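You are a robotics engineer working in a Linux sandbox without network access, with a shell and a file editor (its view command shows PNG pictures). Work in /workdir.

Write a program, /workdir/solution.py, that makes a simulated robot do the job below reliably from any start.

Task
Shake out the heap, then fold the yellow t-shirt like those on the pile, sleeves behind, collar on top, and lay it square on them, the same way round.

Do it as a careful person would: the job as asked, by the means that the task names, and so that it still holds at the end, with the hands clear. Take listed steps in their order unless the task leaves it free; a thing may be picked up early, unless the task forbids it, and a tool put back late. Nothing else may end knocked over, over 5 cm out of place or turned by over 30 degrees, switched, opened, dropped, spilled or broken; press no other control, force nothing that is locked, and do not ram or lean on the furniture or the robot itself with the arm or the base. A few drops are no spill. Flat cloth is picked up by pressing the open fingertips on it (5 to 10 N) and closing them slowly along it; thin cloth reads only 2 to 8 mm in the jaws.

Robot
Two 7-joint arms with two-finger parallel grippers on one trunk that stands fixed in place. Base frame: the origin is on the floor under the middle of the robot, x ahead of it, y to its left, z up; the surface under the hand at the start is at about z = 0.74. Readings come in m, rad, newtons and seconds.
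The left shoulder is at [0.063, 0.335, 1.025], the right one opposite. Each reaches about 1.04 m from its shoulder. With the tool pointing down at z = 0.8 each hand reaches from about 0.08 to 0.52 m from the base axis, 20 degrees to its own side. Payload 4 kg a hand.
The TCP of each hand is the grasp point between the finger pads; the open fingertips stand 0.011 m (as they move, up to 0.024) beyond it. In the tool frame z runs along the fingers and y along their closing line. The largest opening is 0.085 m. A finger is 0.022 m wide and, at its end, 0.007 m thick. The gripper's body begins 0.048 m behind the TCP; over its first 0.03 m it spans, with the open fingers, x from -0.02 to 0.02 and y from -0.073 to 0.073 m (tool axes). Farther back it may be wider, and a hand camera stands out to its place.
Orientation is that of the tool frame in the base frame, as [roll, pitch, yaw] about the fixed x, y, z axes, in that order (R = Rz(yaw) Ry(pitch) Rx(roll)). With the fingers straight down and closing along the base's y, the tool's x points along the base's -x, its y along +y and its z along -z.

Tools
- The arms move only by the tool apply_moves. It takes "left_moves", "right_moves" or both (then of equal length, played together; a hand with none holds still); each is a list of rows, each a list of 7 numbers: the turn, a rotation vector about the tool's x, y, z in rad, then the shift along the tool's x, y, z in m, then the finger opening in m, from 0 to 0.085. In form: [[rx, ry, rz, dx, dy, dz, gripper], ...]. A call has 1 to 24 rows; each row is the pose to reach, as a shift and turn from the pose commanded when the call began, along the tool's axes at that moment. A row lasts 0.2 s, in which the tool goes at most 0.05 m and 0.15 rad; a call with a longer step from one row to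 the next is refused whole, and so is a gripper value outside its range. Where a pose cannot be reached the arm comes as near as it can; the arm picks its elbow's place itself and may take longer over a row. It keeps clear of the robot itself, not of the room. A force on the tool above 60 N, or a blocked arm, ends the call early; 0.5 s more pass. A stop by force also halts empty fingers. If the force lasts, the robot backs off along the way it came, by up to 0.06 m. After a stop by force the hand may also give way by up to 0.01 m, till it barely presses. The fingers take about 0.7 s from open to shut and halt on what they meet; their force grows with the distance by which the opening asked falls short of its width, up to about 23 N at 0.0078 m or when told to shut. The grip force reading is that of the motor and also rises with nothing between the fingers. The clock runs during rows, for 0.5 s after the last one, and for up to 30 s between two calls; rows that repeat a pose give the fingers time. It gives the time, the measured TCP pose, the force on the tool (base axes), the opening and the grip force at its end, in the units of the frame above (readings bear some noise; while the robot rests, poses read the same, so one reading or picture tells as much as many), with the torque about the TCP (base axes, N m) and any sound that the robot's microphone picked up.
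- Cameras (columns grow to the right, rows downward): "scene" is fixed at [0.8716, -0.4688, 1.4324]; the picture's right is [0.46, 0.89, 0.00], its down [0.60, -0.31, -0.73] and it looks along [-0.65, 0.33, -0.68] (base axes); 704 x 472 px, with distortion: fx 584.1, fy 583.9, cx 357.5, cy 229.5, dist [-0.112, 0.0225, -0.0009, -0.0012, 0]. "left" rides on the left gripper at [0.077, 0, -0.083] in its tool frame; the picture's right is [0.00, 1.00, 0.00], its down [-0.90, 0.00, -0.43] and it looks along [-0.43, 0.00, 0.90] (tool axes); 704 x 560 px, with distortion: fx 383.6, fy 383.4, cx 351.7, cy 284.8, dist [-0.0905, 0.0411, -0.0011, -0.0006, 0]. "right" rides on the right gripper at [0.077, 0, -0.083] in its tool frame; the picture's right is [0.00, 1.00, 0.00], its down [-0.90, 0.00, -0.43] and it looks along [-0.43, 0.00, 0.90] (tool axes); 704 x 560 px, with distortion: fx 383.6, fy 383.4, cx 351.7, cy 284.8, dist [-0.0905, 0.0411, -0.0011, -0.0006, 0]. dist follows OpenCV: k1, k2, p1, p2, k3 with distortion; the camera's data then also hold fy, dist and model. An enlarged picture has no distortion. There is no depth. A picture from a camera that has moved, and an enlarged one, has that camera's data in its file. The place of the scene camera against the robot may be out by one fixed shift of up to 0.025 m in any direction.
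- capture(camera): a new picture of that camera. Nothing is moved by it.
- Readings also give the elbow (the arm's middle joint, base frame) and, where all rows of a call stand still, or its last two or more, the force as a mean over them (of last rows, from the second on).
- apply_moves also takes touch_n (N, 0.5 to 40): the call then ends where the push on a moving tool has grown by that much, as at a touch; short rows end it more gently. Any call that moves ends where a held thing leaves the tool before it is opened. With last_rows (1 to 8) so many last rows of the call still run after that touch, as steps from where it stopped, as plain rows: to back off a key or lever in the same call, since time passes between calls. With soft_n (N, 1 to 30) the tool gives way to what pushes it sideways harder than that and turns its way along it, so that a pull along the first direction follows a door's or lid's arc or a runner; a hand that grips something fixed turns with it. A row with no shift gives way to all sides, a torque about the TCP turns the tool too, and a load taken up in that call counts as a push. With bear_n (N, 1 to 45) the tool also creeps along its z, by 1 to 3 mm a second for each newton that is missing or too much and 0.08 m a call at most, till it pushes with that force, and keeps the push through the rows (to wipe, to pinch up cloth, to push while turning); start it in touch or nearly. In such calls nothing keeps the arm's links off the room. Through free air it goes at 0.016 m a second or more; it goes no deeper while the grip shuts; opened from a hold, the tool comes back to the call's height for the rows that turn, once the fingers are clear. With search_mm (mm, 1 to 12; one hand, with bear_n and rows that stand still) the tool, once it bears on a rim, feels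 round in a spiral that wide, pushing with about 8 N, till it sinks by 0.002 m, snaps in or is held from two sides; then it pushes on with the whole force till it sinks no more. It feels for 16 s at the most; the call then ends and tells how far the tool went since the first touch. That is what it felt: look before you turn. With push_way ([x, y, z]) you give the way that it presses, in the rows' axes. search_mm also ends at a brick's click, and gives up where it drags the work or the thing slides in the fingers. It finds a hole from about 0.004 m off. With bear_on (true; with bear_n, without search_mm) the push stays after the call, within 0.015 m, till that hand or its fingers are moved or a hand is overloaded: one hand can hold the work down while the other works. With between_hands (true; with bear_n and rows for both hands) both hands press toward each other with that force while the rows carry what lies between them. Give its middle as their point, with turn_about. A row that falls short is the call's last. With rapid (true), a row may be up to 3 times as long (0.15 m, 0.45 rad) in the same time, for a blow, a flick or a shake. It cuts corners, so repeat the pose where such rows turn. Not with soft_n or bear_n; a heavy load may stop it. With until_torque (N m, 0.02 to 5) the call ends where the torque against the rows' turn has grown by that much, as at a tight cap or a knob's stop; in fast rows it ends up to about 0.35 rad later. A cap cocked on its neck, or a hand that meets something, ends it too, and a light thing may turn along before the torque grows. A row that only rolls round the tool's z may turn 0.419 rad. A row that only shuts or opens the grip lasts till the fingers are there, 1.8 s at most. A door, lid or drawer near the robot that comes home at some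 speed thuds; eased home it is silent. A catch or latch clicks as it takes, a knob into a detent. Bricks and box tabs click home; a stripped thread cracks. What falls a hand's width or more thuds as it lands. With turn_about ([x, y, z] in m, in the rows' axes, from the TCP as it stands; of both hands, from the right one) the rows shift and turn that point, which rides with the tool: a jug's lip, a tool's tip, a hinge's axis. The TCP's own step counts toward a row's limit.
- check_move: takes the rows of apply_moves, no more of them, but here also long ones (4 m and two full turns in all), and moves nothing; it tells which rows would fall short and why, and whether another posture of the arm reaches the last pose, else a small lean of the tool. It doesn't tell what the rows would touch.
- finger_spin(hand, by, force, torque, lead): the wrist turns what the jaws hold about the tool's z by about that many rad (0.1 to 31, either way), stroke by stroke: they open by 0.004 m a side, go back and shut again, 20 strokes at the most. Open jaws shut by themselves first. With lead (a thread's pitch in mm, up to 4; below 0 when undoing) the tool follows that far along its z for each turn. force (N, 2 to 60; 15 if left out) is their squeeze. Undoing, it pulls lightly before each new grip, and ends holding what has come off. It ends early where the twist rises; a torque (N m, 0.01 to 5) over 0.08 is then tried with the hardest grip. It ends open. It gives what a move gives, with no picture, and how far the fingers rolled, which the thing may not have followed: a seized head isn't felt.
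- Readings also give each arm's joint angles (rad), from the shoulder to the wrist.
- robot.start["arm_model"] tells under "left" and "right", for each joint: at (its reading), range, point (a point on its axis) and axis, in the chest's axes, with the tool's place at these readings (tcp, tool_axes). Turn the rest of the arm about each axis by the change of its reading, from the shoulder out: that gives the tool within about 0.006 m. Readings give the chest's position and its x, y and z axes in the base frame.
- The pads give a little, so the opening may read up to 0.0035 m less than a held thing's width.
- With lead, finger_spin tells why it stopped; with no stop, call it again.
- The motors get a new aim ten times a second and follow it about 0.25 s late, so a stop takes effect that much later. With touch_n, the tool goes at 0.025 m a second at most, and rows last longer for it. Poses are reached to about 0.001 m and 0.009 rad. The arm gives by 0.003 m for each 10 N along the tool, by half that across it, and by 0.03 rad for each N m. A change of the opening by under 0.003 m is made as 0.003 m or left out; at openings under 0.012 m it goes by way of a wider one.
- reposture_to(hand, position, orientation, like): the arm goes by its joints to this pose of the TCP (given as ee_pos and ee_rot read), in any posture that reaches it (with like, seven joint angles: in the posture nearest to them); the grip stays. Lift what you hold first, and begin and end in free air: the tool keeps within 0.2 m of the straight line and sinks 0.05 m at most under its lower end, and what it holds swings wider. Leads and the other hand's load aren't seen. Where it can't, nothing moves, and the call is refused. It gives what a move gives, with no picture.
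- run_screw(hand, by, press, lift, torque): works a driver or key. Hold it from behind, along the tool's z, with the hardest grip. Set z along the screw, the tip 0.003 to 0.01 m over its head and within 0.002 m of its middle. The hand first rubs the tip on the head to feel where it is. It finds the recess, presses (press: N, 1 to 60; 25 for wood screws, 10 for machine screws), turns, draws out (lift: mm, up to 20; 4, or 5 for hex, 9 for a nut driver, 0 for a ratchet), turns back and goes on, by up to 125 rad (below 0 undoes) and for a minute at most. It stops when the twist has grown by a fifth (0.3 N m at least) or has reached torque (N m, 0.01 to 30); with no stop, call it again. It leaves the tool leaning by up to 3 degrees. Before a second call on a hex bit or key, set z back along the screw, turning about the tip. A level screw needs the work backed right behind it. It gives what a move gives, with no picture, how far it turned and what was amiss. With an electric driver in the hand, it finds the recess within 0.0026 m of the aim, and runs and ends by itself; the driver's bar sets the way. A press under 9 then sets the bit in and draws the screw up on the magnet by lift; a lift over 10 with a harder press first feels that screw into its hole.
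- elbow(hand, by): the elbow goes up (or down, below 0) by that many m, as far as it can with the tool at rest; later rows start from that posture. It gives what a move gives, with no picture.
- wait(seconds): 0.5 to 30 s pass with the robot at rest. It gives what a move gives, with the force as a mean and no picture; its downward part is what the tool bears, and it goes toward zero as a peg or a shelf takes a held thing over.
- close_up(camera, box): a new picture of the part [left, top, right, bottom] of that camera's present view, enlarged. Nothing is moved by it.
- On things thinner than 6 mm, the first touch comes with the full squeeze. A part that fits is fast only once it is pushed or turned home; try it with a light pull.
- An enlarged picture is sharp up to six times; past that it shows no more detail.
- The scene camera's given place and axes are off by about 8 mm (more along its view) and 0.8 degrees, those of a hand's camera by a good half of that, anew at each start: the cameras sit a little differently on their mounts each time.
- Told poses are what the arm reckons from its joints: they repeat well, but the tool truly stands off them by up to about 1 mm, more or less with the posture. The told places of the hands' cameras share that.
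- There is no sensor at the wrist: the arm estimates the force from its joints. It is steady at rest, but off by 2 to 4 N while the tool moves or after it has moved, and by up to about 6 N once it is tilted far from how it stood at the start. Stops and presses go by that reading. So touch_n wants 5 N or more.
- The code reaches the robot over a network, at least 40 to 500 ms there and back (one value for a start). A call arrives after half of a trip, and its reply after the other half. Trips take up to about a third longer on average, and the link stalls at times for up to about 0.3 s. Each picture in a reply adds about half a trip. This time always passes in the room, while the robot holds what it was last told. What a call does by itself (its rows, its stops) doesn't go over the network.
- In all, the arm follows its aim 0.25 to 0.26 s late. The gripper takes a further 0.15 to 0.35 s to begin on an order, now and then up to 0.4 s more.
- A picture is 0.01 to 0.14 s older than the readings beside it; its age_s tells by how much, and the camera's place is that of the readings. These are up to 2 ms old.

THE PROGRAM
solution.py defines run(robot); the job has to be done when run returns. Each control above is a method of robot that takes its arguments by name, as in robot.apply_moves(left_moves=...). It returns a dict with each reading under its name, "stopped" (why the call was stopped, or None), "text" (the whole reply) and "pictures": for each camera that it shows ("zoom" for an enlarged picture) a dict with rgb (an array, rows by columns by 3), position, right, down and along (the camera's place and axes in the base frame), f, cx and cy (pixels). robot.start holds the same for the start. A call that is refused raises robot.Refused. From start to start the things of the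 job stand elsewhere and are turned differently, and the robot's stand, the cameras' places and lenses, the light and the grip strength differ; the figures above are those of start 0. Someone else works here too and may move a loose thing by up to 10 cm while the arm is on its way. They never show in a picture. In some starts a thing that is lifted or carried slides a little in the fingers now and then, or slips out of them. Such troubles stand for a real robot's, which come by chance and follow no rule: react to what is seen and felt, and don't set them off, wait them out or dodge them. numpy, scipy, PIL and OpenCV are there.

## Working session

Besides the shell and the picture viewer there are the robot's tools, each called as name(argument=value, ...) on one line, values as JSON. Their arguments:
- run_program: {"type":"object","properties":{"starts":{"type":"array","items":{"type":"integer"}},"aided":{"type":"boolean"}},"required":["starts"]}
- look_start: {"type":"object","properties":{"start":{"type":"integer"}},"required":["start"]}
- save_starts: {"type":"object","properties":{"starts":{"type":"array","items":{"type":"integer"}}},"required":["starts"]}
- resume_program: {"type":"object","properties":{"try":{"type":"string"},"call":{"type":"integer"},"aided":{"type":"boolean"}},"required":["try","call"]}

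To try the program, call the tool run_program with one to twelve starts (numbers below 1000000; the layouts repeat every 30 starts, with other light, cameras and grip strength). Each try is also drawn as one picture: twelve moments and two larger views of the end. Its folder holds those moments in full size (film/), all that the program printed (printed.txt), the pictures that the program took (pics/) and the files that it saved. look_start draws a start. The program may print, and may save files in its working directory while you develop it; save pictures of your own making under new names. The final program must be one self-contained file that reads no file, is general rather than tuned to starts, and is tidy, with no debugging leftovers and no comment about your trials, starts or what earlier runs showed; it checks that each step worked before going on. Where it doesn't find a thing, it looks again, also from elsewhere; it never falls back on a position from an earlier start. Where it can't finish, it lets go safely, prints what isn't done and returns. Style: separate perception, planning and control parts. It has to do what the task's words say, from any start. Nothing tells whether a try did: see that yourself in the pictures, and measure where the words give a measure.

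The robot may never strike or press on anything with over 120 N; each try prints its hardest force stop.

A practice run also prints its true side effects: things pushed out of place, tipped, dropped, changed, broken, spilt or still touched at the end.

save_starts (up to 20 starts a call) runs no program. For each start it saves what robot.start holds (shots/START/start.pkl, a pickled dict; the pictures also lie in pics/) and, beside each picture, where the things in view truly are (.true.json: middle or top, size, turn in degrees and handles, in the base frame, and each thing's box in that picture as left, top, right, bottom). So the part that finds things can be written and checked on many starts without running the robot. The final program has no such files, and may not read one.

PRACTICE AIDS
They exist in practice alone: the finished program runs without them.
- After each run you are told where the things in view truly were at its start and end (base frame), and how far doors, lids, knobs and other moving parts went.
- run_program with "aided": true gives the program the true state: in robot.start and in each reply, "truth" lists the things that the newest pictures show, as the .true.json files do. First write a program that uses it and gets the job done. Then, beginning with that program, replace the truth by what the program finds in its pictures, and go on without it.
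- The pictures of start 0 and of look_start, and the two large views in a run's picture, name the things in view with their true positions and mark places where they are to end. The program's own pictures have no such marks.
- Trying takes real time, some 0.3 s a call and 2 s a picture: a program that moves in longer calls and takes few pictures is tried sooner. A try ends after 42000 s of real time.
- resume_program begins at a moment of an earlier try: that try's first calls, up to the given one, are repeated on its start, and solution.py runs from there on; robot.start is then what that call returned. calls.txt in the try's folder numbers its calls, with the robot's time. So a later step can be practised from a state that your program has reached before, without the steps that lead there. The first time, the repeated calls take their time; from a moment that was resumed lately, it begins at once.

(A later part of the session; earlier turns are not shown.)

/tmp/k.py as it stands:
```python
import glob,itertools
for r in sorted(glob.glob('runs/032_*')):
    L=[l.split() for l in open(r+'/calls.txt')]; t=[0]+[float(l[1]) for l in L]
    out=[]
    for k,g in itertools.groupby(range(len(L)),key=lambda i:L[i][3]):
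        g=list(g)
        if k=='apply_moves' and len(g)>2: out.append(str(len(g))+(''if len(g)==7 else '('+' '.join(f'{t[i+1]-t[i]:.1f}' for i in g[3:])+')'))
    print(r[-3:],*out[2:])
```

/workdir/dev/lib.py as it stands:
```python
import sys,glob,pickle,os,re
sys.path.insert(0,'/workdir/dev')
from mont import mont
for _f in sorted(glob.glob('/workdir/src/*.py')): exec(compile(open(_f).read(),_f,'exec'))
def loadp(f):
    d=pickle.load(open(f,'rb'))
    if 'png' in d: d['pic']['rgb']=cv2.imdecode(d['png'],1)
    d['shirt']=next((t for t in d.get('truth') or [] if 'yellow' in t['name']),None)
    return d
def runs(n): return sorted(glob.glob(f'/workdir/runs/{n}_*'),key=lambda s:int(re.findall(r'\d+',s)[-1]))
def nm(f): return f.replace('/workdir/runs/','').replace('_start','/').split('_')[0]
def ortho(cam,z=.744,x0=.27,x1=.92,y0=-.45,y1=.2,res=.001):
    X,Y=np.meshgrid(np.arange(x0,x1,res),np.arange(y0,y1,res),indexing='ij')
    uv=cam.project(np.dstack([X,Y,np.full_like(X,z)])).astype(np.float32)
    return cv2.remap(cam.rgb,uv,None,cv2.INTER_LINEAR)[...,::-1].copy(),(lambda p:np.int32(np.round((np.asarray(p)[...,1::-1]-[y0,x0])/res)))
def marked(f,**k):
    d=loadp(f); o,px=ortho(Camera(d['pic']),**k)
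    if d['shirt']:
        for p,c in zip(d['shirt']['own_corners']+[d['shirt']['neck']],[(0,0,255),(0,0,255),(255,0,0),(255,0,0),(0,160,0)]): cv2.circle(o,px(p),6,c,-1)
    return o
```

```bash
cd /workdir && cat > dev/truth033.txt <<'EOF'
162 .502 -.545 -99
163 .536 -.548 -95
164 .479 -.601 -76
168 .501 -.574 -83
170 .444 -.584 -85
171 .468 -.558 -66
173 .493 -.559 -117
174 .516 -.499 -94
175 .457 -.491 -95
176 .485 -.605 -71
179 .483 -.517 -95
187 .498 -.611 -62
EOF
python3 dev/un.py 033; sed -i 's/032_/033_/' /tmp/k.py; python3 /tmp/k.py; grep -n '#\|print(\|open(\|import ' solution.py
```

```text
162 size 197 x 230 | edges out (L R back collar) 10 -1 2 -1 | turn 6.1
163 size 200 x 221 | edges out (L R back collar) 7 4 -0 -8 | turn -0.3
164 size 198 x 224 | edges out (L R back collar) 4 5 -2 -3 | turn 1.6
168 size 185 x 218 | edges out (L R back collar) -1 -3 -9 -2 | turn 2.6
170 size 187 x 220 | edges out (L R back collar) 4 -6 -1 -8 | turn 0.7
171 size 178 x 229 | edges out (L R back collar) -6 -5 2 -3 | turn 0.5
173 size 200 x 224 | edges out (L R back collar) 9 2 -2 -4 | turn 2.7
174 size 187 x 221 | edges out (L R back collar) 6 -9 -2 -5 | turn 2.7
175 size 195 x 223 | edges out (L R back collar) 1 5 -4 -2 | turn 3.1
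176 size 185 x 232 | edges out (L R back collar) 3 -7 5 -2 | turn 1.5
179 size 199 x 220 | edges out (L R back collar) 13 -3 -3 -5 | turn 1.9
187 size 183 x 225 | edges out (L R back collar) -8 2 -1 -3 | turn -0.2
162 7 7 7 7 7 6(5.1 5.1 2.4) 6(2.2 2.2 2.3) 6(2.3 2.2 2.3) 6(3.2 3.0 2.4) 7
163 7 7 7 7 6(4.5 4.1 2.9) 6(1.9 1.9 2.2) 6(2.7 2.1 2.1) 6(3.7 3.6 2.2) 7
164 7 7 7 7 7 7 7 6(4.6 4.8 2.9) 6(1.9 2.0 2.1) 6(2.1 3.0 2.2) 6(3.4 3.2 2.3) 7
168 7 7 7 7 6(4.6 4.4 2.1) 6(1.7 1.8 2.0) 6(1.9 1.9 2.2) 6(2.9 2.6 1.9) 7
170 7 7 7 7 6(5.1 4.5 2.6) 6(2.3 2.2 2.5) 6(2.2 2.4 2.5) 6(4.0 3.0 3.0) 7
171 7 7 7 7 6(5.3 5.0 3.0) 6(2.9 2.1 2.3) 6(2.1 2.1 3.0) 6(3.7 2.8 3.0) 6(6.4 3.1 3.0)
173 7 7 7 7 7 6(4.7 4.9 2.9) 6(2.0 1.9 2.3) 6(2.8 2.2 2.2) 6(2.9 2.5 2.1) 7
174 7 7 7 7 6(5.3 4.8 2.2) 6(2.3 1.8 2.1) 6(2.6 2.1 2.8) 6(3.8 2.7 2.2) 7
175 7 7 7 7 7 7 7 6(5.0 4.3 2.3) 6(2.2 2.1 2.5) 6(2.2 2.4 2.4) 6(3.0 3.2 2.2) 7
176 7 7 7 7 6(5.3 4.9 2.8) 6(1.9 2.1 2.0) 6(2.0 2.2 2.2) 6(3.5 2.9 2.8) 7
179 7 7 7 7 6(4.6 4.3 2.2) 6(2.0 1.8 2.1) 6(1.9 2.1 2.2) 6(2.8 2.8 2.2) 7
187 7 7 7 6(4.5 4.4 2.4) 7 7 6(2.2 2.1 2.4) 6(2.1 2.3 2.3) 6(3.7 2.9 3.0) 7
8:import contextlib
9:import itertools
10:from functools import partial
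12:import cv2
13:import numpy as np
14:from scipy.optimize import least_squares
15:from scipy.spatial import cKDTree
16:from scipy.spatial.transform import Rotation
54:# ---------------------------------------------------------------- perception
377:# ---------------------------------------------------------------- planning
740:# ---------------------------------------------------------------- control
1152:            print("The shirt lies folded on the pile.")
1154:        print(f"Setback: {trouble}.")
1155:    print(f"Not done: the shirt does not lie folded on the pile, since {trouble}.")
```

View /workdir/pics/m.png

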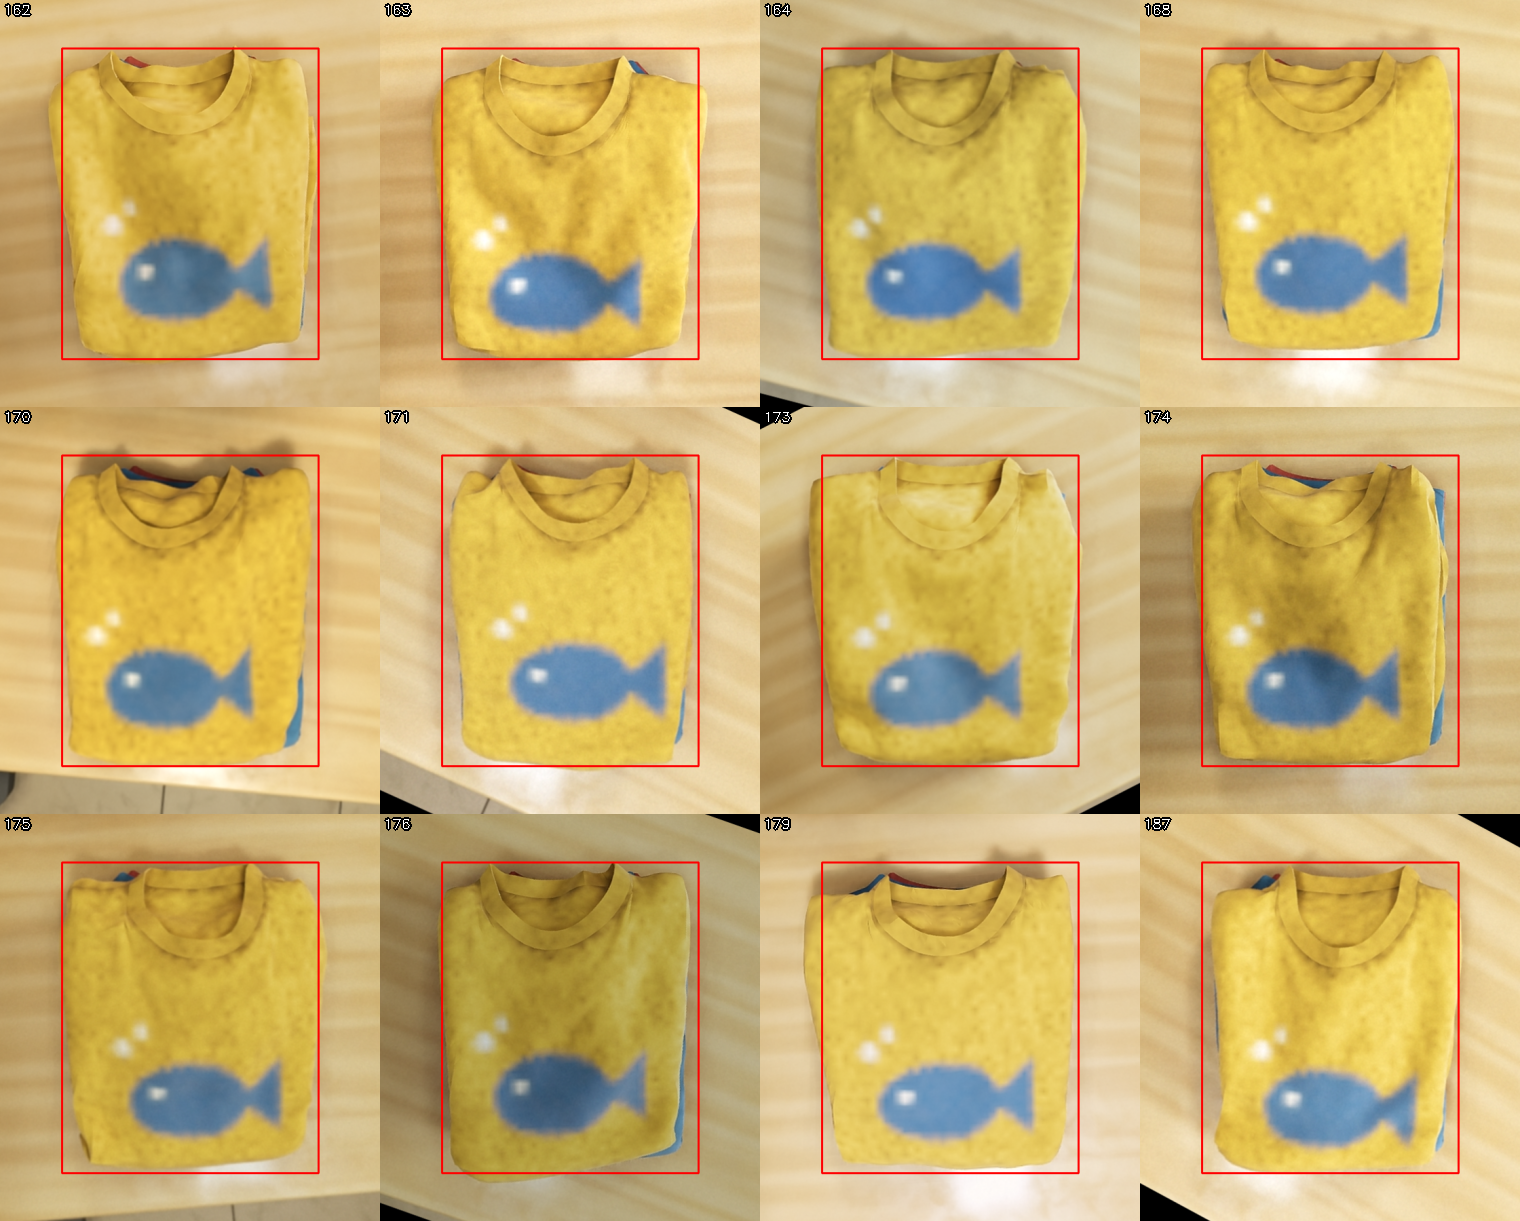

